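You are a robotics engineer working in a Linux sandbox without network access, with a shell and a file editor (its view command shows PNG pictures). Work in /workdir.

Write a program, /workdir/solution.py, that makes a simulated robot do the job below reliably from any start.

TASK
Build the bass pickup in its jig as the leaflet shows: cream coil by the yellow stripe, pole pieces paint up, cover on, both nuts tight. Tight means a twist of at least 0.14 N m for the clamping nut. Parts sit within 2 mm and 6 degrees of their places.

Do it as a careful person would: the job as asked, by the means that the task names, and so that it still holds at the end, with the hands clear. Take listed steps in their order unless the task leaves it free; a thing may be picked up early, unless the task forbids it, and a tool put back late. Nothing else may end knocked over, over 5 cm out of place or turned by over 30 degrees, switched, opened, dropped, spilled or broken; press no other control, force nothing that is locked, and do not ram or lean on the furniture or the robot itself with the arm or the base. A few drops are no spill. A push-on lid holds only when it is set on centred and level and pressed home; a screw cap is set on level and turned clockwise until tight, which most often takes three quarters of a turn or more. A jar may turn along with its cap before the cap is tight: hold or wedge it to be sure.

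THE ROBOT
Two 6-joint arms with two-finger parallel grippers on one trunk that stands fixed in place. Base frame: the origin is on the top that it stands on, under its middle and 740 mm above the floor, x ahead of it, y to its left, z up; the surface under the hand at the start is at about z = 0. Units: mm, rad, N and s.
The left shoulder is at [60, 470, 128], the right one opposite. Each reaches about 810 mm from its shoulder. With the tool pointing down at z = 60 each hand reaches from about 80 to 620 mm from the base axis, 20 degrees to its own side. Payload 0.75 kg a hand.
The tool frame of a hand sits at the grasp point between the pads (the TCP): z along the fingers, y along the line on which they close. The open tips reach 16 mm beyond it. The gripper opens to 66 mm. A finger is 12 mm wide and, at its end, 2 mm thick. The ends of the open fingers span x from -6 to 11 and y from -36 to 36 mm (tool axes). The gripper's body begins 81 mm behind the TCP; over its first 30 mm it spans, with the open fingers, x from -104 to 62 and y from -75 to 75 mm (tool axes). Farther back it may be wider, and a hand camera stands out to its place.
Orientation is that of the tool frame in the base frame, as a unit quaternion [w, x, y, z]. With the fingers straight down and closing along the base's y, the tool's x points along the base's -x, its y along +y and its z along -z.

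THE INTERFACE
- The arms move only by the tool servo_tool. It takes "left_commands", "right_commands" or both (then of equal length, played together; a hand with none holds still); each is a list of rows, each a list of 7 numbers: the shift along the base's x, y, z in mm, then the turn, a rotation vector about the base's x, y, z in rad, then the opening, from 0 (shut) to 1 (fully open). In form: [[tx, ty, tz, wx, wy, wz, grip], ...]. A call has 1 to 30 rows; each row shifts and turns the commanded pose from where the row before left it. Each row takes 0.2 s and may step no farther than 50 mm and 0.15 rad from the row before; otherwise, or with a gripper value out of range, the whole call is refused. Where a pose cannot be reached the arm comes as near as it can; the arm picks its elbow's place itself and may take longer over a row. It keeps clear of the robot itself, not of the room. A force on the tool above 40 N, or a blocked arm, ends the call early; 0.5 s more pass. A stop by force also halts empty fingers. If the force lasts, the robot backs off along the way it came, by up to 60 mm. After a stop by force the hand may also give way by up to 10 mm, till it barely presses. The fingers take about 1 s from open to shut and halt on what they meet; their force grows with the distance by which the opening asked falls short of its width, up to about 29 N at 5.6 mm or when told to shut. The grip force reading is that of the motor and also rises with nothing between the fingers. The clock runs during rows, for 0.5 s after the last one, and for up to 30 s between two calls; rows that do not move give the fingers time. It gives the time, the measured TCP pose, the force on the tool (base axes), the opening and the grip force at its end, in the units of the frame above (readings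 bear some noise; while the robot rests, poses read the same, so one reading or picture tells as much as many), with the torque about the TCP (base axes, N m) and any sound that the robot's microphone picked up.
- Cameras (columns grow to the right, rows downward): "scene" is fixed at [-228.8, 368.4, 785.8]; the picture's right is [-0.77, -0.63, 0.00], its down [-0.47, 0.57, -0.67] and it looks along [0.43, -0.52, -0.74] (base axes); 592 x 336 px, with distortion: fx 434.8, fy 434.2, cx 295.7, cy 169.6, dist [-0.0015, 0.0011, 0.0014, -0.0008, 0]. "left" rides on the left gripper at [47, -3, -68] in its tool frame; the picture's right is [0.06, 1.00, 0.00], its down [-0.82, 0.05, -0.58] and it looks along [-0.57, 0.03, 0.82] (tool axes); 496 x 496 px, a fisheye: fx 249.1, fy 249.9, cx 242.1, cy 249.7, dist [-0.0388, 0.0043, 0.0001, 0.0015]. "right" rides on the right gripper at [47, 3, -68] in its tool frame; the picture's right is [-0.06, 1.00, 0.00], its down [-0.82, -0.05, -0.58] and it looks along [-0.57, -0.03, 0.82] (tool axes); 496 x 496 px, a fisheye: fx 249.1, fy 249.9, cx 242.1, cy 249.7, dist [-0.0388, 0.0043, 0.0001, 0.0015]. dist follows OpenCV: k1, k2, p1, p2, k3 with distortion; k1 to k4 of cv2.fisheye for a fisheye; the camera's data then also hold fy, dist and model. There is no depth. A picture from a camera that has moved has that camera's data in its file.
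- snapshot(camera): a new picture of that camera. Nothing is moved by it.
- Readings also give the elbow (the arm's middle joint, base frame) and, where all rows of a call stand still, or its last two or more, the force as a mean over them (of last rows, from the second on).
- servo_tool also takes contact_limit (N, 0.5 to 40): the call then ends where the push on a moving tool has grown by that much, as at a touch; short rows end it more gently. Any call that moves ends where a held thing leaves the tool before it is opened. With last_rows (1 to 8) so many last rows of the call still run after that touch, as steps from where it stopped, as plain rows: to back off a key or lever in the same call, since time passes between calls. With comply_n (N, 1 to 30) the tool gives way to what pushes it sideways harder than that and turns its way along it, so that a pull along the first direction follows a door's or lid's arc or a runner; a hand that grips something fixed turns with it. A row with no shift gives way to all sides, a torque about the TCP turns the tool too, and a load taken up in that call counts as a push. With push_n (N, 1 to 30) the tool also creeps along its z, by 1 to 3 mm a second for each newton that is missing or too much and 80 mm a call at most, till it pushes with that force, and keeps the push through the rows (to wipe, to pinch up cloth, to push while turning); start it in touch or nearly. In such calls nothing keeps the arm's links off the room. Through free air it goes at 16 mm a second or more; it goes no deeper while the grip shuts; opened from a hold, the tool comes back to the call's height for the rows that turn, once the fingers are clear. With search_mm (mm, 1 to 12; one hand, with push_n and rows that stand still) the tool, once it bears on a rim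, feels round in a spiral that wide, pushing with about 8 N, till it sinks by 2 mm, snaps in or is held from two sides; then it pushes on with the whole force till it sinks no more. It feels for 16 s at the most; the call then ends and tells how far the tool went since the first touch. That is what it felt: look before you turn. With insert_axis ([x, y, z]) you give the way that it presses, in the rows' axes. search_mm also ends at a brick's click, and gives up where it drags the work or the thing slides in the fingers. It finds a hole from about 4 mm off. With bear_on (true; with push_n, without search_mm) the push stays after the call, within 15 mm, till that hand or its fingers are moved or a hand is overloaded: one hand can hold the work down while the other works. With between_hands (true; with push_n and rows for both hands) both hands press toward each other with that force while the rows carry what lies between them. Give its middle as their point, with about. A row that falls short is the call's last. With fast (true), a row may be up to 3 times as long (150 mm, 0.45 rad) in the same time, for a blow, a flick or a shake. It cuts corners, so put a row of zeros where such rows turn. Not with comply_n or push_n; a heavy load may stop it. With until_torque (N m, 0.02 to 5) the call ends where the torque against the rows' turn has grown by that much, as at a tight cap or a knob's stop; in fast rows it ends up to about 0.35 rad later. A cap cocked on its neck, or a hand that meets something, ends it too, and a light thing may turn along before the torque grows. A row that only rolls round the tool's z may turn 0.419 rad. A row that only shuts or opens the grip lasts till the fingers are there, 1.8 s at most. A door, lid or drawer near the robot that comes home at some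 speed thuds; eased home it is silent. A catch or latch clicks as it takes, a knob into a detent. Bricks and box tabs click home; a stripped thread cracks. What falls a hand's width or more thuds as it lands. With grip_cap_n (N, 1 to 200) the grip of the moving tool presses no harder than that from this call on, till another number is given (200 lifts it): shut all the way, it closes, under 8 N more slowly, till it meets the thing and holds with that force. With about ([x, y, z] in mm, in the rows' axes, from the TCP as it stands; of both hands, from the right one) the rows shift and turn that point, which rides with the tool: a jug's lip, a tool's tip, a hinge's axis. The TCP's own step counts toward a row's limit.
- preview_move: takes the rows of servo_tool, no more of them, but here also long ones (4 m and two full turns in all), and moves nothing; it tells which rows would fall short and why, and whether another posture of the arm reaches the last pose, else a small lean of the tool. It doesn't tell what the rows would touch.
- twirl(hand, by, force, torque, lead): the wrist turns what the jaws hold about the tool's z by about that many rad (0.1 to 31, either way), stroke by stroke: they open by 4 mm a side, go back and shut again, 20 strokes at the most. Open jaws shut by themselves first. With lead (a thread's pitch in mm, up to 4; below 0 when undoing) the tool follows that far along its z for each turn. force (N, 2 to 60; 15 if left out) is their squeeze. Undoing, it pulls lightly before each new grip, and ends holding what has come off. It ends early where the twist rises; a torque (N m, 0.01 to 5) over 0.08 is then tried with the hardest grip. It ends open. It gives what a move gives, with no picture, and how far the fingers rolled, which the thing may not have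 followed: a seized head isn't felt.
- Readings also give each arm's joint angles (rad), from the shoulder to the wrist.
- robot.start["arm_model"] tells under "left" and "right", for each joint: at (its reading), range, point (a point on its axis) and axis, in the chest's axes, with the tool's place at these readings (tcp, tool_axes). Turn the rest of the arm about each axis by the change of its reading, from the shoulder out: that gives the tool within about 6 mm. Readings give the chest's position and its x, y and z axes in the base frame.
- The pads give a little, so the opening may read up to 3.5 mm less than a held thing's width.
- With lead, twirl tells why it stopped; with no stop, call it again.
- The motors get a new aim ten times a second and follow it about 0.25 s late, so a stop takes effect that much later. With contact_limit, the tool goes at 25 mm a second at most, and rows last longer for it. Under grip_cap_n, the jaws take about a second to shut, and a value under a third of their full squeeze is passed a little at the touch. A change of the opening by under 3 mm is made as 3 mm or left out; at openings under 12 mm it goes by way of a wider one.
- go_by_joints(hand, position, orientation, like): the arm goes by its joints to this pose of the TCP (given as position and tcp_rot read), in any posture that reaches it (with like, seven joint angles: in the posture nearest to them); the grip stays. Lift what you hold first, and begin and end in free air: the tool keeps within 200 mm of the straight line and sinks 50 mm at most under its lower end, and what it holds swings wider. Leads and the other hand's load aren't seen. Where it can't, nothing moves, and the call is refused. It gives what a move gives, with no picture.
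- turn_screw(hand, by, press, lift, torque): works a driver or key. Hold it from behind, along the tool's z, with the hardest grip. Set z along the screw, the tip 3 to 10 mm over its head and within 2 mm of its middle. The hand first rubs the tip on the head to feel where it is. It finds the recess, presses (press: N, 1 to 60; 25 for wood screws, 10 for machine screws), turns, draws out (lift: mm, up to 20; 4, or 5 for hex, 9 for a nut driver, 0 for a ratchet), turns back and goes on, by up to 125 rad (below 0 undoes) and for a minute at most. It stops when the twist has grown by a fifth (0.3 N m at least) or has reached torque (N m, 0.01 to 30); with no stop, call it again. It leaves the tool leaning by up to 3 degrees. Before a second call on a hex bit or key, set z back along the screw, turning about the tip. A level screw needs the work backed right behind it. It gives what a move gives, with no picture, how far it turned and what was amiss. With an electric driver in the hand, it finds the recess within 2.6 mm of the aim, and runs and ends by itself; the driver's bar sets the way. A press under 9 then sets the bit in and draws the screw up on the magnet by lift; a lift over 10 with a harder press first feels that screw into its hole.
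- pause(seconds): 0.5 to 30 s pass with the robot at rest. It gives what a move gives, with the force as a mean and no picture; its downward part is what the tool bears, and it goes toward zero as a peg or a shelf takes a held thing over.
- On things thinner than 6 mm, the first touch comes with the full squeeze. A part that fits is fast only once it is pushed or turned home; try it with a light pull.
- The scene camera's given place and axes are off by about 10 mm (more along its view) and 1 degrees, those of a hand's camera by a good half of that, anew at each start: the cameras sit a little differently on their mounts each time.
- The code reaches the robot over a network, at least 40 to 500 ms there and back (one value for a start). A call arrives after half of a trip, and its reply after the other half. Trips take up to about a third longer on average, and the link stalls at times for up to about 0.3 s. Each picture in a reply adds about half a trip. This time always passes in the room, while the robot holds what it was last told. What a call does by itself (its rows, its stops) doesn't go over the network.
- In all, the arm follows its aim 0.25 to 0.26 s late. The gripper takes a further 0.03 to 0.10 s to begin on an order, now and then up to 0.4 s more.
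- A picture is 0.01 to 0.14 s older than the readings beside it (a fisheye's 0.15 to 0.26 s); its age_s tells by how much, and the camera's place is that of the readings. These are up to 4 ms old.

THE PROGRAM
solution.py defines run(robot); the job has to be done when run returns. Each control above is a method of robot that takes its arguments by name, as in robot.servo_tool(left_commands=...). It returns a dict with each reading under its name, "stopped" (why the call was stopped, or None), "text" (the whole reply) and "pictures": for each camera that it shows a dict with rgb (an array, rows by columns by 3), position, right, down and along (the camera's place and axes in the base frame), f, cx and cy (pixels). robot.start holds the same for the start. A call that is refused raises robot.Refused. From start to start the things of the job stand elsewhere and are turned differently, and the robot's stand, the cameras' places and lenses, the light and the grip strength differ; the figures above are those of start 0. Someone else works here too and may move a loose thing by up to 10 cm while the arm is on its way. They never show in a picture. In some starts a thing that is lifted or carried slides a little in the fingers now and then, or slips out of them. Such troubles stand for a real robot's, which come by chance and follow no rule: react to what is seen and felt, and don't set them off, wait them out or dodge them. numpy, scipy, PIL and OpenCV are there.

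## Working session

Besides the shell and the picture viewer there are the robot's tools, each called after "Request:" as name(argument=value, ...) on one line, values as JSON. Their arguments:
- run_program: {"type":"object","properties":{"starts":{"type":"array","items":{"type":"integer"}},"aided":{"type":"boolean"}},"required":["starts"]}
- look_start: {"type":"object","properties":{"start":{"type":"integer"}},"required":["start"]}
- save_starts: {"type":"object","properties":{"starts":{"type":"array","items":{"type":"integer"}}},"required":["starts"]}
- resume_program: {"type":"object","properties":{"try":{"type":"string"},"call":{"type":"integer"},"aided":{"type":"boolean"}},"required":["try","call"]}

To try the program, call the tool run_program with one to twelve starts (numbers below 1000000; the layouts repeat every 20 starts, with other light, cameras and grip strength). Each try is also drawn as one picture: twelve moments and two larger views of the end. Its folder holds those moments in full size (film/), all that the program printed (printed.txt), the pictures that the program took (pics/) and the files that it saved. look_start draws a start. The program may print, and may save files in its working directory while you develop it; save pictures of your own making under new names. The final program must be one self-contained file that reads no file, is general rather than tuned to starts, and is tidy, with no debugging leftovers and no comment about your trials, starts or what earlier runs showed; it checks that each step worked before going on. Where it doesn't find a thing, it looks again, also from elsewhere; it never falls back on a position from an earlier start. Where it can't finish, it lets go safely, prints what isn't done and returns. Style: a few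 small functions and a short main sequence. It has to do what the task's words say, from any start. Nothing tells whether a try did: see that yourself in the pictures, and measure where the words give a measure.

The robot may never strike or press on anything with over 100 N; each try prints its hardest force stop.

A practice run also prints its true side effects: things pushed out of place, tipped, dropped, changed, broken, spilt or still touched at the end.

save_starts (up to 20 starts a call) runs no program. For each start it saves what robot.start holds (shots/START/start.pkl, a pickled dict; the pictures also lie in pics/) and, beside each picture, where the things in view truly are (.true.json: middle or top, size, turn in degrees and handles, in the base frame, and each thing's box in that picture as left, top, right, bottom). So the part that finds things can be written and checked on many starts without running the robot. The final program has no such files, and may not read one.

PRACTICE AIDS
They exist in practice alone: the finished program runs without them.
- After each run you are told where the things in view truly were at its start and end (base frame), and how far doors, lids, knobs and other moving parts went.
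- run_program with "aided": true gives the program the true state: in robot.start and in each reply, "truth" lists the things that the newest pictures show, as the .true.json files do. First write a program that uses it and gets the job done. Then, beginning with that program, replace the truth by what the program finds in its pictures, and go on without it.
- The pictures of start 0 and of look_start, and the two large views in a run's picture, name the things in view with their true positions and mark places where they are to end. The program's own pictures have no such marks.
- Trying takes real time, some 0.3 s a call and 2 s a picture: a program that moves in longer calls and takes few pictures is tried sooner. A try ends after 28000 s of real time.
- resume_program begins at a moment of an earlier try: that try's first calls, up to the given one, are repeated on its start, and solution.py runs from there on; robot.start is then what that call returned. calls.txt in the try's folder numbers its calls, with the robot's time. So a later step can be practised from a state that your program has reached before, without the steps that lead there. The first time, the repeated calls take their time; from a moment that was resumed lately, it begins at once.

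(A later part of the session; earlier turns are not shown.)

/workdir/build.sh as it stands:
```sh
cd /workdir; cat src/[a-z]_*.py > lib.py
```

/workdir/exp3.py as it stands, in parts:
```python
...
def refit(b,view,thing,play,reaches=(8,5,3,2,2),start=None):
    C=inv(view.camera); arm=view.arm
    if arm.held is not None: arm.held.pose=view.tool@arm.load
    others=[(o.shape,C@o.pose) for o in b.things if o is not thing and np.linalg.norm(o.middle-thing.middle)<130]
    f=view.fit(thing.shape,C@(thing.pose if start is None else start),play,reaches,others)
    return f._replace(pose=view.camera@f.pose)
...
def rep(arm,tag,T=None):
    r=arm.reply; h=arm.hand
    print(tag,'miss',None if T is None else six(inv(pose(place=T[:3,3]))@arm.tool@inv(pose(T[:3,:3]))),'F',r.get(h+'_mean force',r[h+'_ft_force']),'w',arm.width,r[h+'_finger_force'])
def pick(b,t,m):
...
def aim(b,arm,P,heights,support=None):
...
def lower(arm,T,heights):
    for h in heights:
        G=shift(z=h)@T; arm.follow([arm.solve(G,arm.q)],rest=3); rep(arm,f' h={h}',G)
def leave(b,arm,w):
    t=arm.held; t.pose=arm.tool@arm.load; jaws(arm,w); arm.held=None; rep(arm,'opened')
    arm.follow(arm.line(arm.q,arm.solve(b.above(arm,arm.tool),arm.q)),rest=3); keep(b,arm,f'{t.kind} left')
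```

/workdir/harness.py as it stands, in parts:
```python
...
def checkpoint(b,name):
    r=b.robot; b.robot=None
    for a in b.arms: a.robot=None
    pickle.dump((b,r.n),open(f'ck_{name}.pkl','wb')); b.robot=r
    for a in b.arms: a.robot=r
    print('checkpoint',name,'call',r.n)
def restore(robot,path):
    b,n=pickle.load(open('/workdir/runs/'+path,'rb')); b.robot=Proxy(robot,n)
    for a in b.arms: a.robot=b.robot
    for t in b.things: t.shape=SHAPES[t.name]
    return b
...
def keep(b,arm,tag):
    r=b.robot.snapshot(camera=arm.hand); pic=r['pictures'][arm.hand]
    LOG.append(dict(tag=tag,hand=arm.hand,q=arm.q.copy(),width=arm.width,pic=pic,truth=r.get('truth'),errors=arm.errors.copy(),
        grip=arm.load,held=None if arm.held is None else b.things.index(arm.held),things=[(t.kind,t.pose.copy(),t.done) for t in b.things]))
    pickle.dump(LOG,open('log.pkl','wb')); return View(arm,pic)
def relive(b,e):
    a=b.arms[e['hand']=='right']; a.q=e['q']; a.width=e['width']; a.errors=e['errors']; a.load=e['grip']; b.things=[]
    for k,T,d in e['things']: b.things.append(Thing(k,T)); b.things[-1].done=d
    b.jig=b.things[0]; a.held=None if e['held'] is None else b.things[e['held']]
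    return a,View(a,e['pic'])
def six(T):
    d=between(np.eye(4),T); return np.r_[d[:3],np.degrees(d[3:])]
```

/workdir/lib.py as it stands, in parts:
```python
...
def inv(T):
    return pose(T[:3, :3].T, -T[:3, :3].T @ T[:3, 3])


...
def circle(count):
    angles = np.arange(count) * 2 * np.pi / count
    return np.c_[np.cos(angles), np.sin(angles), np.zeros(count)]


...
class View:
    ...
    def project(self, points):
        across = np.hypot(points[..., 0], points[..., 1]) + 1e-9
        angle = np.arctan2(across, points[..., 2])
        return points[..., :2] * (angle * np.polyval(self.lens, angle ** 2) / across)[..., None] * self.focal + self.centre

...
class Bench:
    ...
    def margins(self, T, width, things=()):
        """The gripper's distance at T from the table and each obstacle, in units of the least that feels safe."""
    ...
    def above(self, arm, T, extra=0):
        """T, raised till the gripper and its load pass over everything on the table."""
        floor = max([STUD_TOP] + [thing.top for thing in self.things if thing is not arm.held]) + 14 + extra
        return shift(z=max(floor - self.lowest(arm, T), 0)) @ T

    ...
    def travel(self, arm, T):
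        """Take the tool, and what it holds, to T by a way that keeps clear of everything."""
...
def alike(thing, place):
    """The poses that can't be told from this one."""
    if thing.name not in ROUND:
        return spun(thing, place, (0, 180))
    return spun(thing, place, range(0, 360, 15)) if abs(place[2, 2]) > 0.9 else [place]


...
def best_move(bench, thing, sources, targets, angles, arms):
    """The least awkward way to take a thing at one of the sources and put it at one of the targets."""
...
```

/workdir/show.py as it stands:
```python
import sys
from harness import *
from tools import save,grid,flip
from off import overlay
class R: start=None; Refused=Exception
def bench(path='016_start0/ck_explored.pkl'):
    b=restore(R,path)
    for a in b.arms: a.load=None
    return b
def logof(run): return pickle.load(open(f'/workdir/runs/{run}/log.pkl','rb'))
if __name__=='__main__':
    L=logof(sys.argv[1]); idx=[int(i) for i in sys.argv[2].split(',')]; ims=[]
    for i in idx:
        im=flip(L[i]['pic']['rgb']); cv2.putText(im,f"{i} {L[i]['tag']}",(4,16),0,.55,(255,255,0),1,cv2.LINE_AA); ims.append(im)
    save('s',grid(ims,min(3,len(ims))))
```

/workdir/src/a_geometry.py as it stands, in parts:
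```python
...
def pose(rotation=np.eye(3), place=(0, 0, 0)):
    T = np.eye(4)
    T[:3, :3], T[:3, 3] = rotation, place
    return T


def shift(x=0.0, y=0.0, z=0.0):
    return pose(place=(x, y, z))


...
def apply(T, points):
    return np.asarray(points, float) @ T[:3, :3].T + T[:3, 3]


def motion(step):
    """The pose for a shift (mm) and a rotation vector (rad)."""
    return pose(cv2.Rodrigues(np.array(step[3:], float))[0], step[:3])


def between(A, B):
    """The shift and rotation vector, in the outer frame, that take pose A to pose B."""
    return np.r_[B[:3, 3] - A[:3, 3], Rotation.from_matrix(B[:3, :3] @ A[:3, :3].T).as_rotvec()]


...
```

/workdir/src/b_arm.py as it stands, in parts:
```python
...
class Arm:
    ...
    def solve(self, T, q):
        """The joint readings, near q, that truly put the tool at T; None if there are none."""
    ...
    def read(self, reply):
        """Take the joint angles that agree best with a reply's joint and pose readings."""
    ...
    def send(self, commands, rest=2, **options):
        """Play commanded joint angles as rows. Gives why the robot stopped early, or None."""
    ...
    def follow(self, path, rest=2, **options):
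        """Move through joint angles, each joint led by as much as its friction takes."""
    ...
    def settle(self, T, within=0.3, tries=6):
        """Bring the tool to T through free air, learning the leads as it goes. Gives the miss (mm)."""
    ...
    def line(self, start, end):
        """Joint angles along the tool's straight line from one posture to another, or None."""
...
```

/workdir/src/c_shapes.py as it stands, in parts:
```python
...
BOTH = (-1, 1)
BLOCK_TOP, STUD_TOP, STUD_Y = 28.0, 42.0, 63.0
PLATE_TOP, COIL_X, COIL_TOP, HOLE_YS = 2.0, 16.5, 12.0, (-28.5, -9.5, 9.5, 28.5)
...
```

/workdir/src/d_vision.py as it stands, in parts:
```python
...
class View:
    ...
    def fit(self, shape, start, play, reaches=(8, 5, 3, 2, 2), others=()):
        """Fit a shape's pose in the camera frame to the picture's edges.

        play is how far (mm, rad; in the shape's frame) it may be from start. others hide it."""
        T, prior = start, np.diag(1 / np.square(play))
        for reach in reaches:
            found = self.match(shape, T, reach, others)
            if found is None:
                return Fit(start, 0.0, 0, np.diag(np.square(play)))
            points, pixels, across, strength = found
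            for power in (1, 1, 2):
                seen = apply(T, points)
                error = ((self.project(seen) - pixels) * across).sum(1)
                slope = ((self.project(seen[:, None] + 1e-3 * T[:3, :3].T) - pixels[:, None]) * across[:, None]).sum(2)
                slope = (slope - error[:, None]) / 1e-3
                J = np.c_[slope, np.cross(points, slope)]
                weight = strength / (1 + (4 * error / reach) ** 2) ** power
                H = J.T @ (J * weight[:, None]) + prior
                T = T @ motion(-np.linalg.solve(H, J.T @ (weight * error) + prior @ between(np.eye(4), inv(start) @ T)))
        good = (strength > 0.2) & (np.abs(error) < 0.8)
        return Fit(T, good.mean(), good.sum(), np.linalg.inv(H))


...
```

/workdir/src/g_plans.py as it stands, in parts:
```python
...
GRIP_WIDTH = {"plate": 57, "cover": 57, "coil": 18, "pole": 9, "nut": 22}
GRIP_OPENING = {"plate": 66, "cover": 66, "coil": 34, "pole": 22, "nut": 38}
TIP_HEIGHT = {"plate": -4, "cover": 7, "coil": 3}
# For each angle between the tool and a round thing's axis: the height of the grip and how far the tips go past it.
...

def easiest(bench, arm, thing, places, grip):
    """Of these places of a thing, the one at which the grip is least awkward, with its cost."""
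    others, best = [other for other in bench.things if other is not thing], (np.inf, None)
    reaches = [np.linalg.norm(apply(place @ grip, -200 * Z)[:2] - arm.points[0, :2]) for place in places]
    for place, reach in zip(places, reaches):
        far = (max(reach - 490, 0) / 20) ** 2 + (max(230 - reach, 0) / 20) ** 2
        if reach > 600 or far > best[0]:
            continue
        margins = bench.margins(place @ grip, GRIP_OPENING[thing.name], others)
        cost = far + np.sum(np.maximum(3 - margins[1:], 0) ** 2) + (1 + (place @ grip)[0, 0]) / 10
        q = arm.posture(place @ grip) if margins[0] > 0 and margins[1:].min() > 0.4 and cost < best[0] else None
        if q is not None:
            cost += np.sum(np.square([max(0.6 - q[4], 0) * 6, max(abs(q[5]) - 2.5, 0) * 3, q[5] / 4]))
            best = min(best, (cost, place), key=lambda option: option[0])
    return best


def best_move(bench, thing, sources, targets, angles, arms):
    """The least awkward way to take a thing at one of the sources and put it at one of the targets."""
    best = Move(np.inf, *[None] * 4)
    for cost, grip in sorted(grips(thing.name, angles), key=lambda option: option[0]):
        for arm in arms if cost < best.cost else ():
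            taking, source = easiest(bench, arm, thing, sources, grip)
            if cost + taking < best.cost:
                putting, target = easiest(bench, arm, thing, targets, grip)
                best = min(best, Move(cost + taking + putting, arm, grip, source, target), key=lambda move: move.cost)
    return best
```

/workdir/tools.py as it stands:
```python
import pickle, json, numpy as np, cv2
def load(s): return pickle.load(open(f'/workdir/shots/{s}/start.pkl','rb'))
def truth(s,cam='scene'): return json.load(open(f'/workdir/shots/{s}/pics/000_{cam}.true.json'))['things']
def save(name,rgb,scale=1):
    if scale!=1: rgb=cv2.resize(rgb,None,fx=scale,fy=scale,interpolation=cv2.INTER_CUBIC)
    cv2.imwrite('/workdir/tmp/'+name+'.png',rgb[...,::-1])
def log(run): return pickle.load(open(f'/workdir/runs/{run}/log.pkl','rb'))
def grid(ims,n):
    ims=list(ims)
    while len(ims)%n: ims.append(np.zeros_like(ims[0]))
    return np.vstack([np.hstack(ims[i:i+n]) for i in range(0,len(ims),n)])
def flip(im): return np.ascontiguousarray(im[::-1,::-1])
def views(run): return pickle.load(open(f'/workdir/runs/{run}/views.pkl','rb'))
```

View /workdir/tmp/s.png

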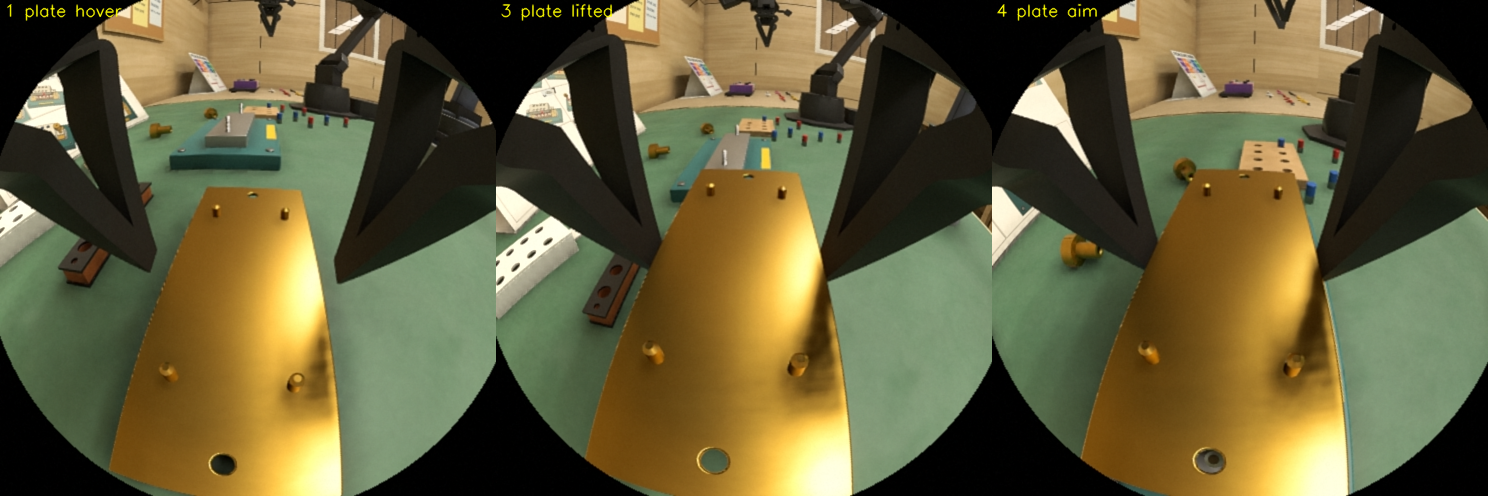

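```bash
cd /workdir && sed -i 's/return Fit(start, 0.0, 0,/return Fit(start, np.float64(0), 0,/' src/d_vision.py && sh build.sh && cat >> exp3.py <<'E'
def aim_wide(b,arm,P,h):
    t=arm.held; rel=inv(b.jig.pose)@P; Js=[]
    for off in (55,-55):
        T=shift(z=h)@P@shift(off,0,0)@inv(arm.load)
        if not Js: b.travel(arm,b.above(arm,T))
        arm.follow(arm.line(arm.q,arm.solve(T,arm.q)),rest=4)
        v=keep(b,arm,f'{t.kind} side'); f=refit(b,v,t,[3,3,1,.05,.05,.05],(5,3,2,2)); print(' in hand',f.score.round(2),f.count,six(inv(t.pose)@f.pose)); arm.load=inv(v.tool)@f.pose
        f=refit(b,v,b.jig,[5,5,3,.01,.01,.05]); print(' jig',f.score.round(2),f.count,six(inv(b.jig.pose)@f.pose)); Js.append(between(np.eye(4),inv(b.jig.pose)@f.pose))
    P=b.jig.pose@motion(np.mean(Js,0))@rel
    T=shift(z=h)@P@inv(arm.load); arm.follow(arm.line(arm.q,arm.solve(T,arm.q))); print(' settle',arm.settle(T,within=.25).round(2)); keep(b,arm,'aimed')
    return P
E
cat > solution.py <<'E'
import sys; sys.path.insert(0,'/workdir')
from exp3 import *
def run(robot):
    b=restore(robot,'016_start0/ck_explored.pkl')
    for a in b.arms: a.load=None
    t=[t for t in b.things if t.kind=='plate'][0]; P=b.jig.pose@shift(z=28)
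    m=best_move(b,t,alike(t,t.pose),alike(t,P),(0,30),b.arms); arm=m.arm
    pick(b,t,m); P=aim_wide(b,arm,m.target,19); checkpoint(b,'plate_aimed')
    lower(arm,P@inv(arm.load),[16,13,10,7,4,1,-1,-3]); leave(b,arm,66); t.pose=m.target; t.done=True; checkpoint(b,'plate')
E
```

```text
(no output)
```

Request:
resume_program(try="016_start0", call=80, aided=true)

```text
start 0: the program ran to its end; ended at 196 s after 41 calls; force stops 1, the hardest at 40 N; side effects: none; picture: runs/018_start0/film.png
truly, at the start (base frame, mm): pickup baseplate middle [233.0, 185.0, 18.0], turned -90.0 degrees; pickup coil middle [416.0, 22.0, 6.0], turned 140.0 degrees; pole piece middle [73.0, -230.0, 10.0], turned -43.0 degrees; pole piece middle [144.0, -315.0, 10.0], turned 14.0 degrees; pole piece middle [153.0, -176.0, 10.0], turned 116.0 degrees; pole piece middle [191.0, -347.0, 10.0], turned -127.0 degrees; pickup coil middle [317.0, 140.0, 6.0], turned 90.0 degrees; pole piece middle [173.0, -229.0, 10.0], turned 5.0 degrees; pole piece middle [222.0, -330.0, 14.0], turned -90.0 degrees; pole piece middle [205.0, -193.0, 10.0], turned 113.0 degrees; pole piece middle [114.0, -221.0, 10.0], turned 143.0 degrees; pickup cover middle [426.0, 152.0, 10.0], turned -117.0 degrees; clamping nut middle [379.0, -98.0, 11.0], turned -174.0 degrees; clamping nut middle [330.0, -231.0, 11.0], turned 122.0 degrees; leaflet middle [602.0, -106.0, 133.0], turned -90.0 degrees
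truly, at the end (base frame, mm): pickup baseplate middle [268.0, -62.0, 42.0], turned -91.0 degrees; pickup coil middle [416.0, 22.0, 6.0], turned 140.0 degrees; pole piece middle [73.0, -230.0, 10.0], turned -43.0 degrees; pole piece middle [144.0, -315.0, 10.0], turned 14.0 degrees; pole piece middle [153.0, -176.0, 10.0], turned 116.0 degrees; pole piece middle [191.0, -347.0, 10.0], turned -127.0 degrees; pickup coil middle [317.0, 140.0, 6.0], turned 90.0 degrees; pole piece middle [173.0, -229.0, 10.0], turned 5.0 degrees; pole piece middle [222.0, -330.0, 14.0], turned -90.0 degrees; pole piece middle [205.0, -193.0, 10.0], turned 113.0 degrees; pole piece middle [114.0, -221.0, 10.0], turned 143.0 degrees; pickup cover middle [426.0, 152.0, 10.0], turned -117.0 degrees; clamping nut middle [379.0, -98.0, 11.0], turned -174.0 degrees; clamping nut middle [330.0, -231.0, 11.0], turned 122.0 degrees; leaflet middle [602.0, -106.0, 133.0], turned -90.0 degrees
plate track 0.86 138 [-0.14  1.33 -0.15  0.13  0.01 -0.06]
plate track 0.8 119 [-0.17 -0.08  0.06 -0.1  -0.01 -0.03]
at grip miss [-0.62 -0.55 -0.43  0.01  0.33 -0.22] F [3.48, -6.38, -5.63] w 66.0 0.1
shut miss [-0.21  0.17 -0.27  0.05  0.22  0.21] F [3.95, -5.3, 0.14] w 56.2 29.0
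lifted miss None F [0.3, 0.16, -8.46] w 56.2 28.8
in hand 0.76 102 [ 0.49  0.48 -0.19  0.08 -0.52 -0.16]
 in hand 0.79 106 [ 0.   -0.07 -0.03  0.09 -0.32 -0.03]
 jig 0.94 50 [ 0.04  0.08  0.18  0.02 -0.04 -0.14]
  [call 99] servo_tool stopped: stopped in row 7 (left hand): the force on the tool passed its limit at 40 N (the readings are from after the stop); the commanded pose is now the mea
 in hand 0.75 100 [ 0.19 -0.08  0.06 -1.1   0.46 -1.11]
 jig 0.82 33 [ 0.26  0.   -0.1   0.01  0.04 -0.13]
 settle 10.45
checkpoint plate_aimed call 109
 h=16 miss [-5.78 -5.38  3.34 -0.93 -0.11 -0.63] F [-1.56, -20.75, 5.94] w 56.2 28.7
 h=13 miss [-5.23 -4.82  0.56 -0.92 -0.09 -0.52] F [-2.49, -18.59, 4.17] w 56.2 29.4
 h=10 miss [-5.18 -4.78  3.11 -0.95 -0.08 -0.39] F [-1.6, -20.1, 5.4] w 56.2 29.1
 h=7 miss [-4.88 -4.49  3.13 -0.68 -0.07 -0.48] F [-3.25, -14.66, 5.21] w 56.2 28.9
 h=4 miss [-1.97 -4.45  5.26 -1.08 -0.27  0.28] F [-1.58, -13.99, 16.07] w 56.2 29.3
 h=1 miss [-1.79 -4.28  8.2  -1.16 -0.07  0.16] F [-2.34, -12.35, 10.06] w 56.2 28.4
 h=-1 miss [-1.47 -4.21 10.08 -1.37 -0.21  0.17] F [-4.12, -8.3, 17.73] w 56.2 29.2
 h=-3 miss [-1.13 -4.26 11.94 -1.57 -0.36  0.23] F [-3.08, -10.22, 17.05] w 56.2 28.8
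opened miss None F [-0.96, -2.88, 9.34] w 66.0 0.1
checkpoint plate call 121
```

```bash
cd /workdir && python show.py 018_start0 4,5,6,7 && python - <<'E'
import cv2,numpy as np,glob
a=cv2.imread('/workdir/tmp/s.png'); fs=sorted(glob.glob('/workdir/runs/018_start0/film/*')); print(fs)
f=cv2.imread([x for x in fs if 'scene' in x or True][11]); print(f.shape)
c=cv2.resize(f[110:300,100:360],None,fx=2.6,fy=2.6,interpolation=cv2.INTER_CUBIC); a[496:496+c.shape[0],500:500+c.shape[1]]=c
cv2.imwrite('/workdir/tmp/s.png',a)
E
```

```text
['/workdir/runs/018_start0/film/00_138s.png', '/workdir/runs/018_start0/film/01_146s.png', '/workdir/runs/018_start0/film/02_146s.png', '/workdir/runs/018_start0/film/03_154s.png', '/workdir/runs/018_start0/film/04_163s.png', '/workdir/runs/018_start0/film/05_163s.png', '/workdir/runs/018_start0/film/06_173s.png', '/workdir/runs/018_start0/film/07_173s.png', '/workdir/runs/018_start0/film/08_183s.png', '/workdir/runs/018_start0/film/09_194s.png', '/workdir/runs/018_start0/film/10_194s.png', '/workdir/runs/018_start0/film/11_196s.png']
(400, 640, 3)
```

View /workdir/tmp/s.png

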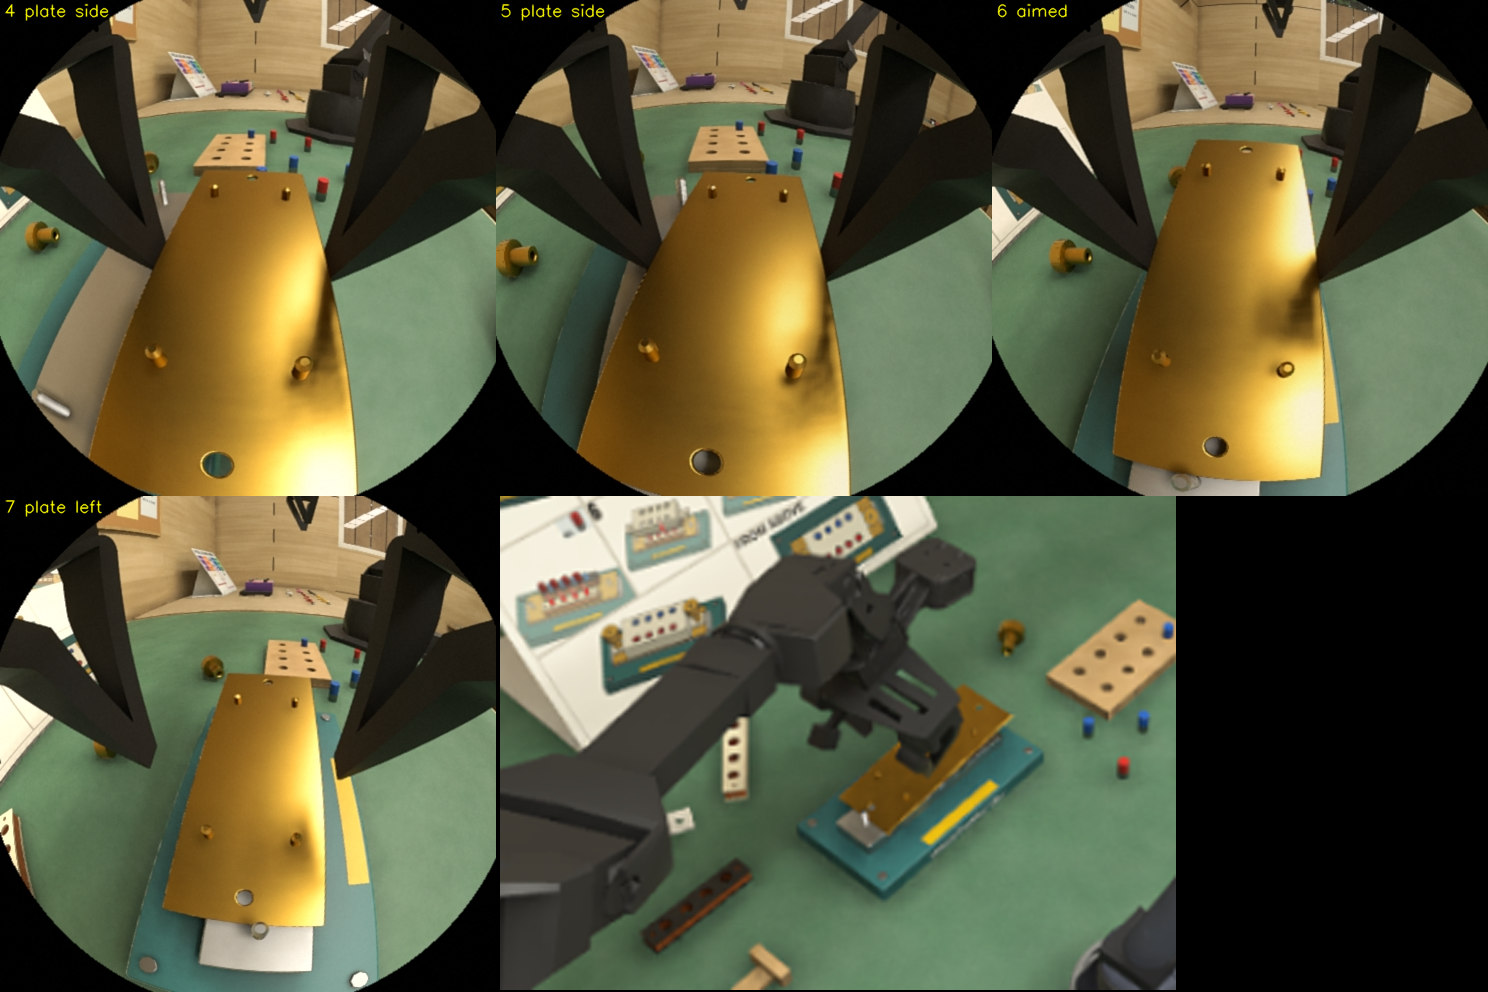

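```bash
cd /workdir && cat > t.py <<'E'
from show import *
from exp3 import refit
b=bench(); L=logof('018_start0'); ims=[]
def crop(v,P,extra,r=45,sc=5):
    c=v.project(apply(inv(v.camera),[P]))[0]
    M=np.array([[-sc,0,(c[0]+r)*sc],[0,-sc,(c[1]+r)*sc]],float)
    im=cv2.warpAffine(v.rgb,M,(2*r*sc,2*r*sc),flags=cv2.INTER_CUBIC)
    for p in v.project(apply(inv(v.camera),extra)): cv2.circle(im,tuple(np.int32((M@[*p,1])*16).tolist()),20,(255,0,255),-1,cv2.LINE_AA,4)
    return im
for i in (4,1):
    a,v=relive(b,L[i]); v.rgb=L[i]['pic']['rgb']; f=refit(b,v,b.jig,[5,5,3,.01,.01,.05]); J=f.pose; print(f.score)
    for e in (1,-1):
        ims.append(crop(v,apply(J,[0,e*63,40]),apply(J,[[0,e*63,z] for z in (28,35,40,45,50,55)]),r=45 if (i,e)==(4,1) else 15,sc=5 if (i,e)==(4,1) else 15))
save('s',grid(ims,4))
E
python t.py
```

```text
0.9433962264150944
0.725609756097561
```

View /workdir/tmp/s.png

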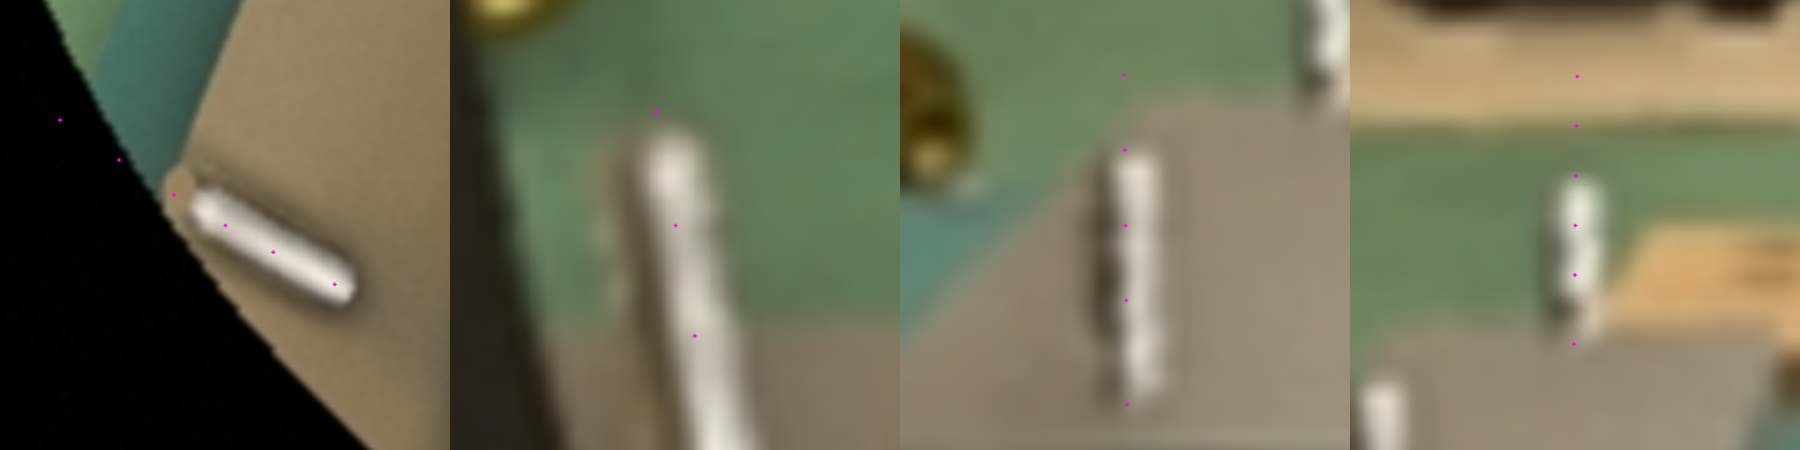

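```bash
cd /workdir && sed -i 's/BLOCK_TOP, STUD_TOP, STUD_Y = 28.0, 42.0, 63.0/BLOCK_TOP, STUD_TOP, STUD_Y = 28.0, 45.0, 63.0/' src/c_shapes.py && sh build.sh && python - <<'E'
s=open('/workdir/exp3.py').read()
s=s.replace("""        T=shift(z=h)@P@shift(off,0,0)@inv(arm.load)
        if not Js: b.travel(arm,b.above(arm,T))
        arm.follow(arm.line(arm.q,arm.solve(T,arm.q)),rest=4)
""","""        b.travel(arm,b.above(arm,P@shift(off,0,0)@inv(arm.load))); arm.send([],rest=2)
""").replace("""arm.follow(arm.line(arm.q,arm.solve(T,arm.q))); print(' settle'""","""b.travel(arm,b.above(arm,T)); print(' settle'""")
open('/workdir/exp3.py','w').write(s)
E
sed -i 's/m.target,19)/m.target,22)/; s/\[16,13,10,7,4,1,-1,-3\]/[19,16,13,10,7,4,1,-1,-3]/' solution.py
```

```text
(no output)
```

Request:
resume_program(try="016_start0", call=80, aided=true)

```text
start 0: the program ran to its end; ended at 196 s after 42 calls; force stops 0; side effects: none; picture: runs/019_start0/film.png
truly, at the start (base frame, mm): pickup baseplate middle [233.0, 185.0, 18.0], turned -90.0 degrees; pickup coil middle [416.0, 22.0, 6.0], turned 140.0 degrees; pole piece middle [73.0, -230.0, 10.0], turned -43.0 degrees; pole piece middle [144.0, -315.0, 10.0], turned 14.0 degrees; pole piece middle [153.0, -176.0, 10.0], turned 116.0 degrees; pole piece middle [191.0, -347.0, 10.0], turned -127.0 degrees; pickup coil middle [317.0, 140.0, 6.0], turned 90.0 degrees; pole piece middle [173.0, -229.0, 10.0], turned 5.0 degrees; pole piece middle [222.0, -330.0, 14.0], turned -90.0 degrees; pole piece middle [205.0, -193.0, 10.0], turned 113.0 degrees; pole piece middle [114.0, -221.0, 10.0], turned 143.0 degrees; pickup cover middle [426.0, 152.0, 10.0], turned -117.0 degrees; clamping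 nut middle [379.0, -98.0, 11.0], turned -174.0 degrees; clamping nut middle [330.0, -231.0, 11.0], turned 122.0 degrees; leaflet middle [602.0, -106.0, 133.0], turned -90.0 degrees
truly, at the end (base frame, mm): pickup baseplate middle [263.0, -50.0, 32.0], turned -90.0 degrees; pickup coil middle [416.0, 22.0, 6.0], turned 140.0 degrees; pole piece middle [73.0, -230.0, 10.0], turned -43.0 degrees; pole piece middle [144.0, -315.0, 10.0], turned 14.0 degrees; pole piece middle [153.0, -176.0, 10.0], turned 116.0 degrees; pole piece middle [191.0, -347.0, 10.0], turned -127.0 degrees; pickup coil middle [317.0, 140.0, 6.0], turned 90.0 degrees; pole piece middle [173.0, -229.0, 10.0], turned 5.0 degrees; pole piece middle [222.0, -330.0, 14.0], turned -90.0 degrees; pole piece middle [205.0, -193.0, 10.0], turned 113.0 degrees; pole piece middle [114.0, -221.0, 10.0], turned 143.0 degrees; pickup cover middle [426.0, 152.0, 10.0], turned -117.0 degrees; clamping nut middle [379.0, -98.0, 11.0], turned -174.0 degrees; clamping nut middle [330.0, -231.0, 11.0], turned 122.0 degrees; leaflet middle [602.0, -106.0, 133.0], turned -90.0 degrees
plate track 0.89 142 [-0.11  1.27 -0.31  0.11 -0.01 -0.11]
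plate track 0.86 130 [-0.51 -0.09  0.01 -0.11 -0.02  0.05]
at grip miss [ 0.17  0.18  0.12 -0.02  0.05  0.28] F [6.24, -8.2, -4.7] w 66.0 0.0
shut miss [-0.2   0.53  0.06  0.04 -0.05 -0.02] F [3.83, -4.76, 0.22] w 56.2 28.8
lifted miss None F [0.02, 0.01, -9.02] w 56.2 29.0
in hand 0.69 95 [-0.07  0.32  0.03  0.07  0.87  0.09]
 in hand 0.76 104 [-0.21  0.05  0.09  0.09 -1.44 -0.05]
 jig 0.97 57 [ 0.08 -0.33 -0.32  0.01  0.09 -0.14]
 in hand 0.7 95 [ 0.08 -0.15  0.25 -0.16  0.16 -0.11]
 jig 0.97 110 [ 0.31 -0.44 -0.17  0.02 -0.09  0.06]
 settle 0.56
checkpoint plate_aimed call 109
 h=19 miss [ 0.39  1.4  -0.83  0.14 -0.16 -0.15] F [1.11, -1.91, 2.78] w 56.2 28.7
 h=16 miss [ 0.16  0.07 -1.56  0.22  0.2   0.07] F [-5.22, 13.71, -0.42] w 56.2 29.4
 h=13 miss [ 0.49  0.1   0.6   0.15 -0.08 -0.19] F [5.93, -13.56, -0.84] w 56.2 29.1
 h=10 miss [ 0.35  0.15 -0.87  0.14  0.06  0.2 ] F [1.59, -2.84, 3.45] w 56.2 28.9
 h=7 miss [-0.24  0.3  -0.75 -0.05 -0.05 -0.12] F [3.17, -7.35, 1.81] w 56.2 29.3
 h=4 miss [-0.02 -0.44 -1.44 -0.06  0.01 -0.1 ] F [-1.55, 2.64, 2.32] w 56.2 28.6
 h=1 miss [-0.   -0.35  1.19 -0.03  0.02 -0.17] F [-0.64, 1.63, 0.2] w 56.2 28.5
 h=-1 miss [-0.18  0.17  1.26 -0.04 -0.   -0.13] F [-1.48, 3.71, 8.47] w 56.2 28.2
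 h=-3 miss [ 0.06 -0.32  3.09 -0.17 -0.09 -0.12] F [-0.37, 1.72, 10.24] w 56.2 29.1
opened miss None F [0.92, -1.43, 3.97] w 66.0 0.1
checkpoint plate call 122
```

```bash
cd /workdir && python - <<'E'
s=open('/workdir/exp3.py').read()
s=s.replace("""        G=shift(z=h)@T; arm.follow([arm.solve(G,arm.q)],rest=3); rep(arm,f' h={h}',G)""","""        G=shift(z=h)@T; q0=arm.q; g=arm.solve(G,arm.q); arm.follow([g],rest=3); rep(arm,f' h={h}',G)
        if VERB: print('      want',np.degrees(g-q0),'err',np.degrees(arm.q-g),'gap',np.degrees(arm.gap()))""")
s+="VERB=True\n"
open('/workdir/exp3.py','w').write(s)
E
cat > solution.py <<'E'
import sys; sys.path.insert(0,'/workdir')
from exp3 import *
def run(robot):
    b=restore(robot,'019_start0/ck_plate.pkl'); plate=[t for t in b.things if t.kind=='plate'][0]
    for kind,s in (('cream',-1),('black',1)):
        t=[t for t in b.things if t.kind==kind][0]; P=b.jig.pose@shift(s*16.5,0,30)
        m=best_move(b,t,alike(t,t.pose),alike(t,P),(0,30),b.arms); arm=m.arm
        pick(b,t,m); P,D=aim(b,arm,m.target,[12],plate); checkpoint(b,kind+'_aimed')
        lower(arm,P@inv(arm.load),[9,6,3,0,-3]); leave(b,arm,26); t.pose=inv(D)@P; t.done=True; checkpoint(b,kind)
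E
```

```text
(no output)
```

Request:
resume_program(try="019_start0", call=122, aided=true)

```text
start 0: the program crashed; ended at 240 s after 33 calls; force stops 0; side effects: none; picture: runs/020_start0/film.png
truly, at the start (base frame, mm): pickup baseplate middle [233.0, 185.0, 18.0], turned -90.0 degrees; pickup coil middle [416.0, 22.0, 6.0], turned 140.0 degrees; pole piece middle [73.0, -230.0, 10.0], turned -43.0 degrees; pole piece middle [144.0, -315.0, 10.0], turned 14.0 degrees; pole piece middle [153.0, -176.0, 10.0], turned 116.0 degrees; pole piece middle [191.0, -347.0, 10.0], turned -127.0 degrees; pickup coil middle [317.0, 140.0, 6.0], turned 90.0 degrees; pole piece middle [173.0, -229.0, 10.0], turned 5.0 degrees; pole piece middle [222.0, -330.0, 14.0], turned -90.0 degrees; pole piece middle [205.0, -193.0, 10.0], turned 113.0 degrees; pole piece middle [114.0, -221.0, 10.0], turned 143.0 degrees; pickup cover middle [426.0, 152.0, 10.0], turned -117.0 degrees; clamping nut middle [379.0, -98.0, 11.0], turned -174.0 degrees; clamping nut middle [330.0, -231.0, 11.0], turned 122.0 degrees; leaflet middle [602.0, -106.0, 133.0], turned -90.0 degrees
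truly, at the end (base frame, mm): pickup baseplate middle [263.0, -51.0, 32.0], turned -90.0 degrees; pickup coil middle [247.0, -51.0, 36.0], turned 90.0 degrees; pole piece middle [73.0, -230.0, 10.0], turned -43.0 degrees; pole piece middle [144.0, -315.0, 10.0], turned 14.0 degrees; pole piece middle [153.0, -176.0, 10.0], turned 116.0 degrees; pole piece middle [191.0, -347.0, 10.0], turned -127.0 degrees; pickup coil middle [317.0, 140.0, 6.0], turned 90.0 degrees; pole piece middle [173.0, -229.0, 10.0], turned 5.0 degrees; pole piece middle [222.0, -330.0, 14.0], turned -90.0 degrees; pole piece middle [205.0, -193.0, 10.0], turned 113.0 degrees; pole piece middle [114.0, -221.0, 10.0], turned 143.0 degrees; pickup cover middle [426.0, 152.0, 10.0], turned -117.0 degrees; clamping nut middle [379.0, -98.0, 11.0], turned -174.0 degrees; clamping nut middle [330.0, -231.0, 11.0], turned 122.0 degrees; leaflet middle [602.0, -106.0, 133.0], turned -90.0 degrees
shut miss [-0.4  -0.8   0.14 -0.25  0.08 -0.11] F [6.64, -9.33, -0.13] w 17.2 29.1
lifted miss None F [-1.35, 1.08, -6.89] w 17.2 29.6
in hand 0.89 106 [-0.11 -0.31  0.32 -0.11 -0.63 -0.01]
 in hand 0.9 107 [ 0.05 -0.08  0.16 -0.28 -0.01  0.07]
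 jig 0.73 92 [ 0.25 -0.25  0.25 -0.03 -0.38 -0.07]
 support 0.81 60 [ 0.1   0.41 -0.02  0.02 -0.01 -0.14]
 off [ 0.09  0.25 27.67 -0.34 -0.37 -0.06]
 settle 0.32
 in hand 0.88 105 [-0.08  0.32 -0.27  0.23  0.04 -0.13]
 jig 0.79 81 [ 0.4  -0.5   0.02  0.02 -0.31 -0.09]
 support 0.78 68 [-0.15  0.22 -0.05  0.02 -0.02  0.05]
 off [ 0.02  0.12 12.15  0.31  0.22 -0.29]
checkpoint cream_aimed call 146
 h=9 miss [-0.69  0.35 -0.4   0.15  0.07 -0.15] F [-5.65, 14.43, -1.72] w 17.2 28.9
      want [-0.02  0.42 -0.17  0.02  0.09  0.29] err [ 0.04  0.02  0.01  0.04  0.14 -0.12] gap [-0.02 -0.42 -0.49  0.04 -0.09  0.46]
 h=6 miss [-0.49  0.6  -0.44  0.15  0.08  0.11] F [0.97, -2.49, 4.45] w 17.2 29.1
      want [-0.04  0.17  0.24 -0.01 -0.59  0.06] err [ 0.03 -0.02  0.1  -0.02  0.08  0.16] gap [-0.03 -0.38  0.3   0.04 -0.4   0.04]
 h=3 miss [-0.56  0.62 -1.13  0.04  0.14 -0.25] F [1.16, -2.9, 4.38] w 17.2 29.1
      want [-0.03  0.22  0.15  0.05 -0.53 -0.21] err [-0.04 -0.    0.23  0.23 -0.1  -0.39] gap [ 0.05 -0.39  0.17 -0.09 -0.22  0.24]
 h=0 miss [ 0.37  0.11  0.75 -0.03 -0.29  0.01] F [0.72, -0.38, 6.04] w 17.2 29.5
      want [ 0.04  0.21  0.02 -0.2  -0.35  0.33] err [ 0.06 -0.13  0.08 -0.31 -0.1   0.17] gap [ 0.02 -0.27 -0.07  0.05 -0.22  0.17]
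 h=-3 miss [ 0.39 -0.39  3.63 -0.34 -0.03  0.13] F [0.92, -1.95, 9.84] w 17.2 29.3
      want [-0.06  0.33  0.16  0.34 -0.35 -0.22] err [-0.05 -0.35 -0.04  0.09  0.06  0.06] gap [ 0.04 -0.05  0.44  0.27 -0.38 -0.21]
opened miss None F [1.32, -2.59, 7.59] w 26.5 0.1
checkpoint cream call 155
Traceback (most recent call last):
  File "solution.py", line 8, in run
    pick(b,t,m); P,D=aim(b,arm,m.target,[12],plate); checkpoint(b,kind+'_aimed')
    ~~~~^^^^^^^
  File "/workdir/exp3.py", line 14, in pick
    arm=m.arm; b.use(arm); t.pose=m.source; arm.opening=GRIP_OPENING[t.name]
               ~~~~~^^^^^
  File "/workdir/lib.py", line 792, in use
    other = self.arms[1 - self.arms.index(arm)]
                          ~~~~~~~~~~~~~~~^^^^^
ValueError: None is not in list
```

```bash
cd /workdir && python - <<'E'
p='/workdir/src/g_plans.py'; s=open(p).read()
s=s.replace("def easiest(bench, arm, thing, places, grip):","def easiest(bench, arm, thing, places, grip, opening):")
s=s.replace("bench.margins(place @ grip, GRIP_OPENING[thing.name], others)","bench.margins(place @ grip, opening, others)")
s=s.replace("easiest(bench, arm, thing, sources, grip)","easiest(bench, arm, thing, sources, grip, GRIP_OPENING[thing.name])")
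s=s.replace("easiest(bench, arm, thing, targets, grip)","easiest(bench, arm, thing, targets, grip, GRIP_WIDTH[thing.name] + LET_GO)")
s=s.replace("TIP_HEIGHT =","LET_GO = 7\nTIP_HEIGHT =")
open(p,'w').write(s)
E
sh build.sh; sed -i 's/^VERB=True/VERB=False/' exp3.py
cat > solution.py <<'E'
import sys; sys.path.insert(0,'/workdir')
from exp3 import *
def run(robot):
    b=restore(robot,'020_start0/ck_cream.pkl'); plate=[t for t in b.things if t.kind=='plate'][0]
    for kind,s in (('black',1),):
        t=[t for t in b.things if t.kind==kind][0]; P=b.jig.pose@shift(s*16.5,0,30)
        m=best_move(b,t,alike(t,t.pose),alike(t,P),(0,30),b.arms); arm=m.arm
        pick(b,t,m); P,D=aim(b,arm,m.target,[12],plate)
        lower(arm,P@inv(arm.load),[9,6,3,0,-3]); leave(b,arm,25); t.pose=inv(D)@P; t.done=True; checkpoint(b,kind)
    coil=t
    t=[t for t in b.things if t.kind=='blue'][0]; P=coil.pose@shift(0,28.5,0)
    m=best_move(b,t,alike(t,t.pose),alike(t,P),(0,30),b.arms); arm=m.arm
    pick(b,t,m); P,D=aim(b,arm,m.target,[16],coil); checkpoint(b,'pole_aimed')
    lower(arm,P@inv(arm.load),[13,10,7,4,1,-2]); leave(b,arm,16); t.pose=inv(D)@P; t.done=True; checkpoint(b,'pole')
E
```

```text
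(no output)
```

Request:
resume_program(try="020_start0", call=155, aided=true)

```text
start 0: the program ran to its end; ended at 337 s after 68 calls; force stops 0; side effects: none; picture: runs/021_start0/film.png
truly, at the start (base frame, mm): pickup baseplate middle [233.0, 185.0, 18.0], turned -90.0 degrees; pickup coil middle [416.0, 22.0, 6.0], turned 140.0 degrees; pole piece middle [73.0, -230.0, 10.0], turned -43.0 degrees; pole piece middle [144.0, -315.0, 10.0], turned 14.0 degrees; pole piece middle [153.0, -176.0, 10.0], turned 116.0 degrees; pole piece middle [191.0, -347.0, 10.0], turned -127.0 degrees; pickup coil middle [317.0, 140.0, 6.0], turned 90.0 degrees; pole piece middle [173.0, -229.0, 10.0], turned 5.0 degrees; pole piece middle [222.0, -330.0, 14.0], turned -90.0 degrees; pole piece middle [205.0, -193.0, 10.0], turned 113.0 degrees; pole piece middle [114.0, -221.0, 10.0], turned 143.0 degrees; pickup cover middle [426.0, 152.0, 10.0], turned -117.0 degrees; clamping nut middle [379.0, -98.0, 11.0], turned -174.0 degrees; clamping nut middle [330.0, -231.0, 11.0], turned 122.0 degrees; leaflet middle [602.0, -106.0, 133.0], turned -90.0 degrees
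truly, at the end (base frame, mm): pickup baseplate middle [263.0, -50.0, 32.0], turned -90.0 degrees; pickup coil middle [246.0, -51.0, 36.0], turned 91.0 degrees; pole piece middle [73.0, -230.0, 10.0], turned -43.0 degrees; pole piece middle [144.0, -315.0, 10.0], turned 14.0 degrees; pole piece middle [153.0, -176.0, 10.0], turned 116.0 degrees; pole piece middle [191.0, -347.0, 10.0], turned -127.0 degrees; pickup coil middle [279.0, -50.0, 36.0], turned -90.0 degrees; pole piece middle [173.0, -229.0, 10.0], turned 5.0 degrees; pole piece middle [279.0, -22.0, 40.0], turned 79.0 degrees; pole piece middle [114.0, -221.0, 10.0], turned 143.0 degrees; pickup cover middle [426.0, 152.0, 10.0], turned -117.0 degrees; clamping nut middle [379.0, -98.0, 11.0], turned -174.0 degrees; clamping nut middle [330.0, -231.0, 11.0], turned 122.0 degrees; leaflet middle [602.0, -106.0, 133.0], turned -90.0 degrees
4.5 0.0
shut miss [ 0.19 -0.27 -0.45  0.02  0.01  0.16] F [-4.05, 5.62, 1.3] w 17.5 29.1
lifted miss None F [0.4, -0.44, -5.99] w 17.5 29.2
in hand 0.73 89 [ 0.1  -0.02 -0.2   0.53 -0.72 -0.43]
 in hand 0.72 88 [ 0.01 -0.25 -1.27 -0.01 -0.46  0.22]
 jig 0.84 123 [ 0.53 -0.63 -0.21  0.29  0.01 -0.1 ]
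 support 0.84 53 [-0.14  0.34 -0.    0.   -0.    0.11]
 off [-1.37  1.63 26.28  0.2  -0.17  0.31]
 settle 0.38
 in hand 0.73 89 [ 0.16  0.06 -0.05 -0.11 -0.6  -0.01]
 jig 0.82 129 [ 1.25 -0.26  0.06 -0.11  0.25 -0.35]
 support 0.66 54 [ 0.71  0.51 -0.03  0.02 -0.    0.47]
 off [-0.05 -0.19 11.49  0.38 -0.84 -0.04]
 h=9 miss [-0.23  0.23 -1.04  0.29  0.04 -0.12] F [1.15, -2.68, 3.91] w 17.5 29.3
 h=6 miss [-0.23  0.03 -0.76 -0.16  0.21 -0.14] F [5.09, -10.78, 1.27] w 17.5 28.6
 h=3 miss [ 0.43  1.   -2.4   0.42 -0.17 -0.18] F [-2.46, 4.74, 1.99] w 17.5 29.2
 h=0 miss [ 0.36  0.16 -0.05  0.03 -0.04  0.05] F [5.79, -11.83, 3.6] w 17.5 29.3
 h=-3 miss [ 0.56 -0.74  2.81 -0.37  0.02 -0.03] F [1.34, -1.6, 10.19] w 17.5 29.5
opened miss None F [0.71, 0.25, 5.23] w 25.2 0.1
checkpoint black call 189
blue track 0.93 42 [ 0.07 -0.58 -0.04 -0.01 -0.04 -0.  ]
blue track 0.96 43 [ 0.04 -0.27 -0.07 -0.   -0.05  0.  ]
at grip miss [ 0.21  0.32  0.36 -0.03 -0.11 -0.1 ] F [1.72, 4.31, 0.31] w 22.5 0.2
shut miss [-0.1   0.2   0.12  0.01 -0.07 -0.08] F [2.17, 4.49, 1.74] w 8.0 29.2
lifted miss None F [0.64, 1.08, -7.1] w 8.0 29.5
in hand 0.88 15 [ 0.87  0.04 -0.28  1.09  0.   -0.  ]
 in hand 0.88 15 [-0.08  0.08 -0.01  0.35  0.48 -0.  ]
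 jig 0.85 204 [ 0.58  0.81 -0.29 -0.06 -0.2  -0.04]
 support 0.92 109 [ 0.89 -0.45 -0.    0.   -0.   -0.23]
 off [-2.32 -0.24 28.44  0.4   0.9   0.39]
 settle 0.42
 in hand 0.65 11 [ 0.05  0.19 -0.    0.59  0.42  0.  ]
 jig 0.84 200 [ 0.69  0.62 -0.4  -0.05 -0.21  0.  ]
 support 0.85 96 [ 0.83 -0.44  0.01  0.   -0.   -0.04]
 off [-0.21  0.16 15.87  0.47  0.52 -0.28]
checkpoint pole_aimed call 213
 h=13 miss [-0.69  0.67  0.08  0.15  0.05 -0.1 ] F [-2.19, -6.07, 1.06] w 8.0 29.3
 h=10 miss [-0.45  0.39  1.25  0.19  0.02  0.04] F [1.33, 4.09, 8.37] w 8.0 28.9
 h=7 miss [ 0.12  0.87  4.02  0.37 -0.15  0.18] F [3.25, 7.21, 12.89] w 8.0 29.0
 h=4 miss [ 0.49  1.06  6.92  0.45 -0.24 -0.2 ] F [2.71, 3.87, 14.28] w 8.0 29.0
 h=1 miss [ 0.83  0.33 -0.11  0.09 -0.17  0.13] F [0.46, 1.62, 4.46] w 8.0 29.3
 h=-2 miss [ 0.9   0.18  1.3   0.22 -0.24 -0.17] F [3.54, 7.1, 12.54] w 8.0 29.4
opened miss None F [1.86, 3.81, 1.16] w 16.0 0.1
checkpoint pole call 223
```

```bash
cd /workdir && cat runs/021_start0/printed.txt | head -30; python show.py 021_start0 5,8,9,10,12,13
```

```text
black track 0.87 116 [ 0.34  1.5  -0.15  0.03 -0.    0.14]
black track 0.81 108 [-0.22  0.22  0.12  0.1  -0.   -0.08]
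at grip miss [ 0.02 -0.01 -0.48  0.07  0.12 -0.1 ] F [-7.23, 11.21, -0.01] w 34.5 0.0
shut miss [ 0.19 -0.27 -0.45  0.02  0.01  0.16] F [-4.05, 5.62, 1.3] w 17.5 29.1
lifted miss None F [0.4, -0.44, -5.99] w 17.5 29.2
in hand 0.73 89 [ 0.1  -0.02 -0.2   0.53 -0.72 -0.43]
 in hand 0.72 88 [ 0.01 -0.25 -1.27 -0.01 -0.46  0.22]
 jig 0.84 123 [ 0.53 -0.63 -0.21  0.29  0.01 -0.1 ]
 support 0.84 53 [-0.14  0.34 -0.    0.   -0.    0.11]
 off [-1.37  1.63 26.28  0.2  -0.17  0.31]
 settle 0.38
 in hand 0.73 89 [ 0.16  0.06 -0.05 -0.11 -0.6  -0.01]
 jig 0.82 129 [ 1.25 -0.26  0.06 -0.11  0.25 -0.35]
 support 0.66 54 [ 0.71  0.51 -0.03  0.02 -0.    0.47]
 off [-0.05 -0.19 11.49  0.38 -0.84 -0.04]
 h=9 miss [-0.23  0.23 -1.04  0.29  0.04 -0.12] F [1.15, -2.68, 3.91] w 17.5 29.3
 h=6 miss [-0.23  0.03 -0.76 -0.16  0.21 -0.14] F [5.09, -10.78, 1.27] w 17.5 28.6
 h=3 miss [ 0.43  1.   -2.4   0.42 -0.17 -0.18] F [-2.46, 4.74, 1.99] w 17.5 29.2
 h=0 miss [ 0.36  0.16 -0.05  0.03 -0.04  0.05] F [5.79, -11.83, 3.6] w 17.5 29.3
 h=-3 miss [ 0.56 -0.74  2.81 -0.37  0.02 -0.03] F [1.34, -1.6, 10.19] w 17.5 29.5
opened miss None F [0.71, 0.25, 5.23] w 25.2 0.1
checkpoint black call 189
blue track 0.93 42 [ 0.07 -0.58 -0.04 -0.01 -0.04 -0.  ]
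blue track 0.96 43 [ 0.04 -0.27 -0.07 -0.   -0.05  0.  ]
at grip miss [ 0.21  0.32  0.36 -0.03 -0.11 -0.1 ] F [1.72, 4.31, 0.31] w 22.5 0.2
shut miss [-0.1   0.2   0.12  0.01 -0.07 -0.08] F [2.17, 4.49, 1.74] w 8.0 29.2
lifted miss None F [0.64, 1.08, -7.1] w 8.0 29.5
in hand 0.88 15 [ 0.87  0.04 -0.28  1.09  0.   -0.  ]
 in hand 0.88 15 [-0.08  0.08 -0.01  0.35  0.48 -0.  ]
 jig 0.85 204 [ 0.58  0.81 -0.29 -0.06 -0.2  -0.04]
```

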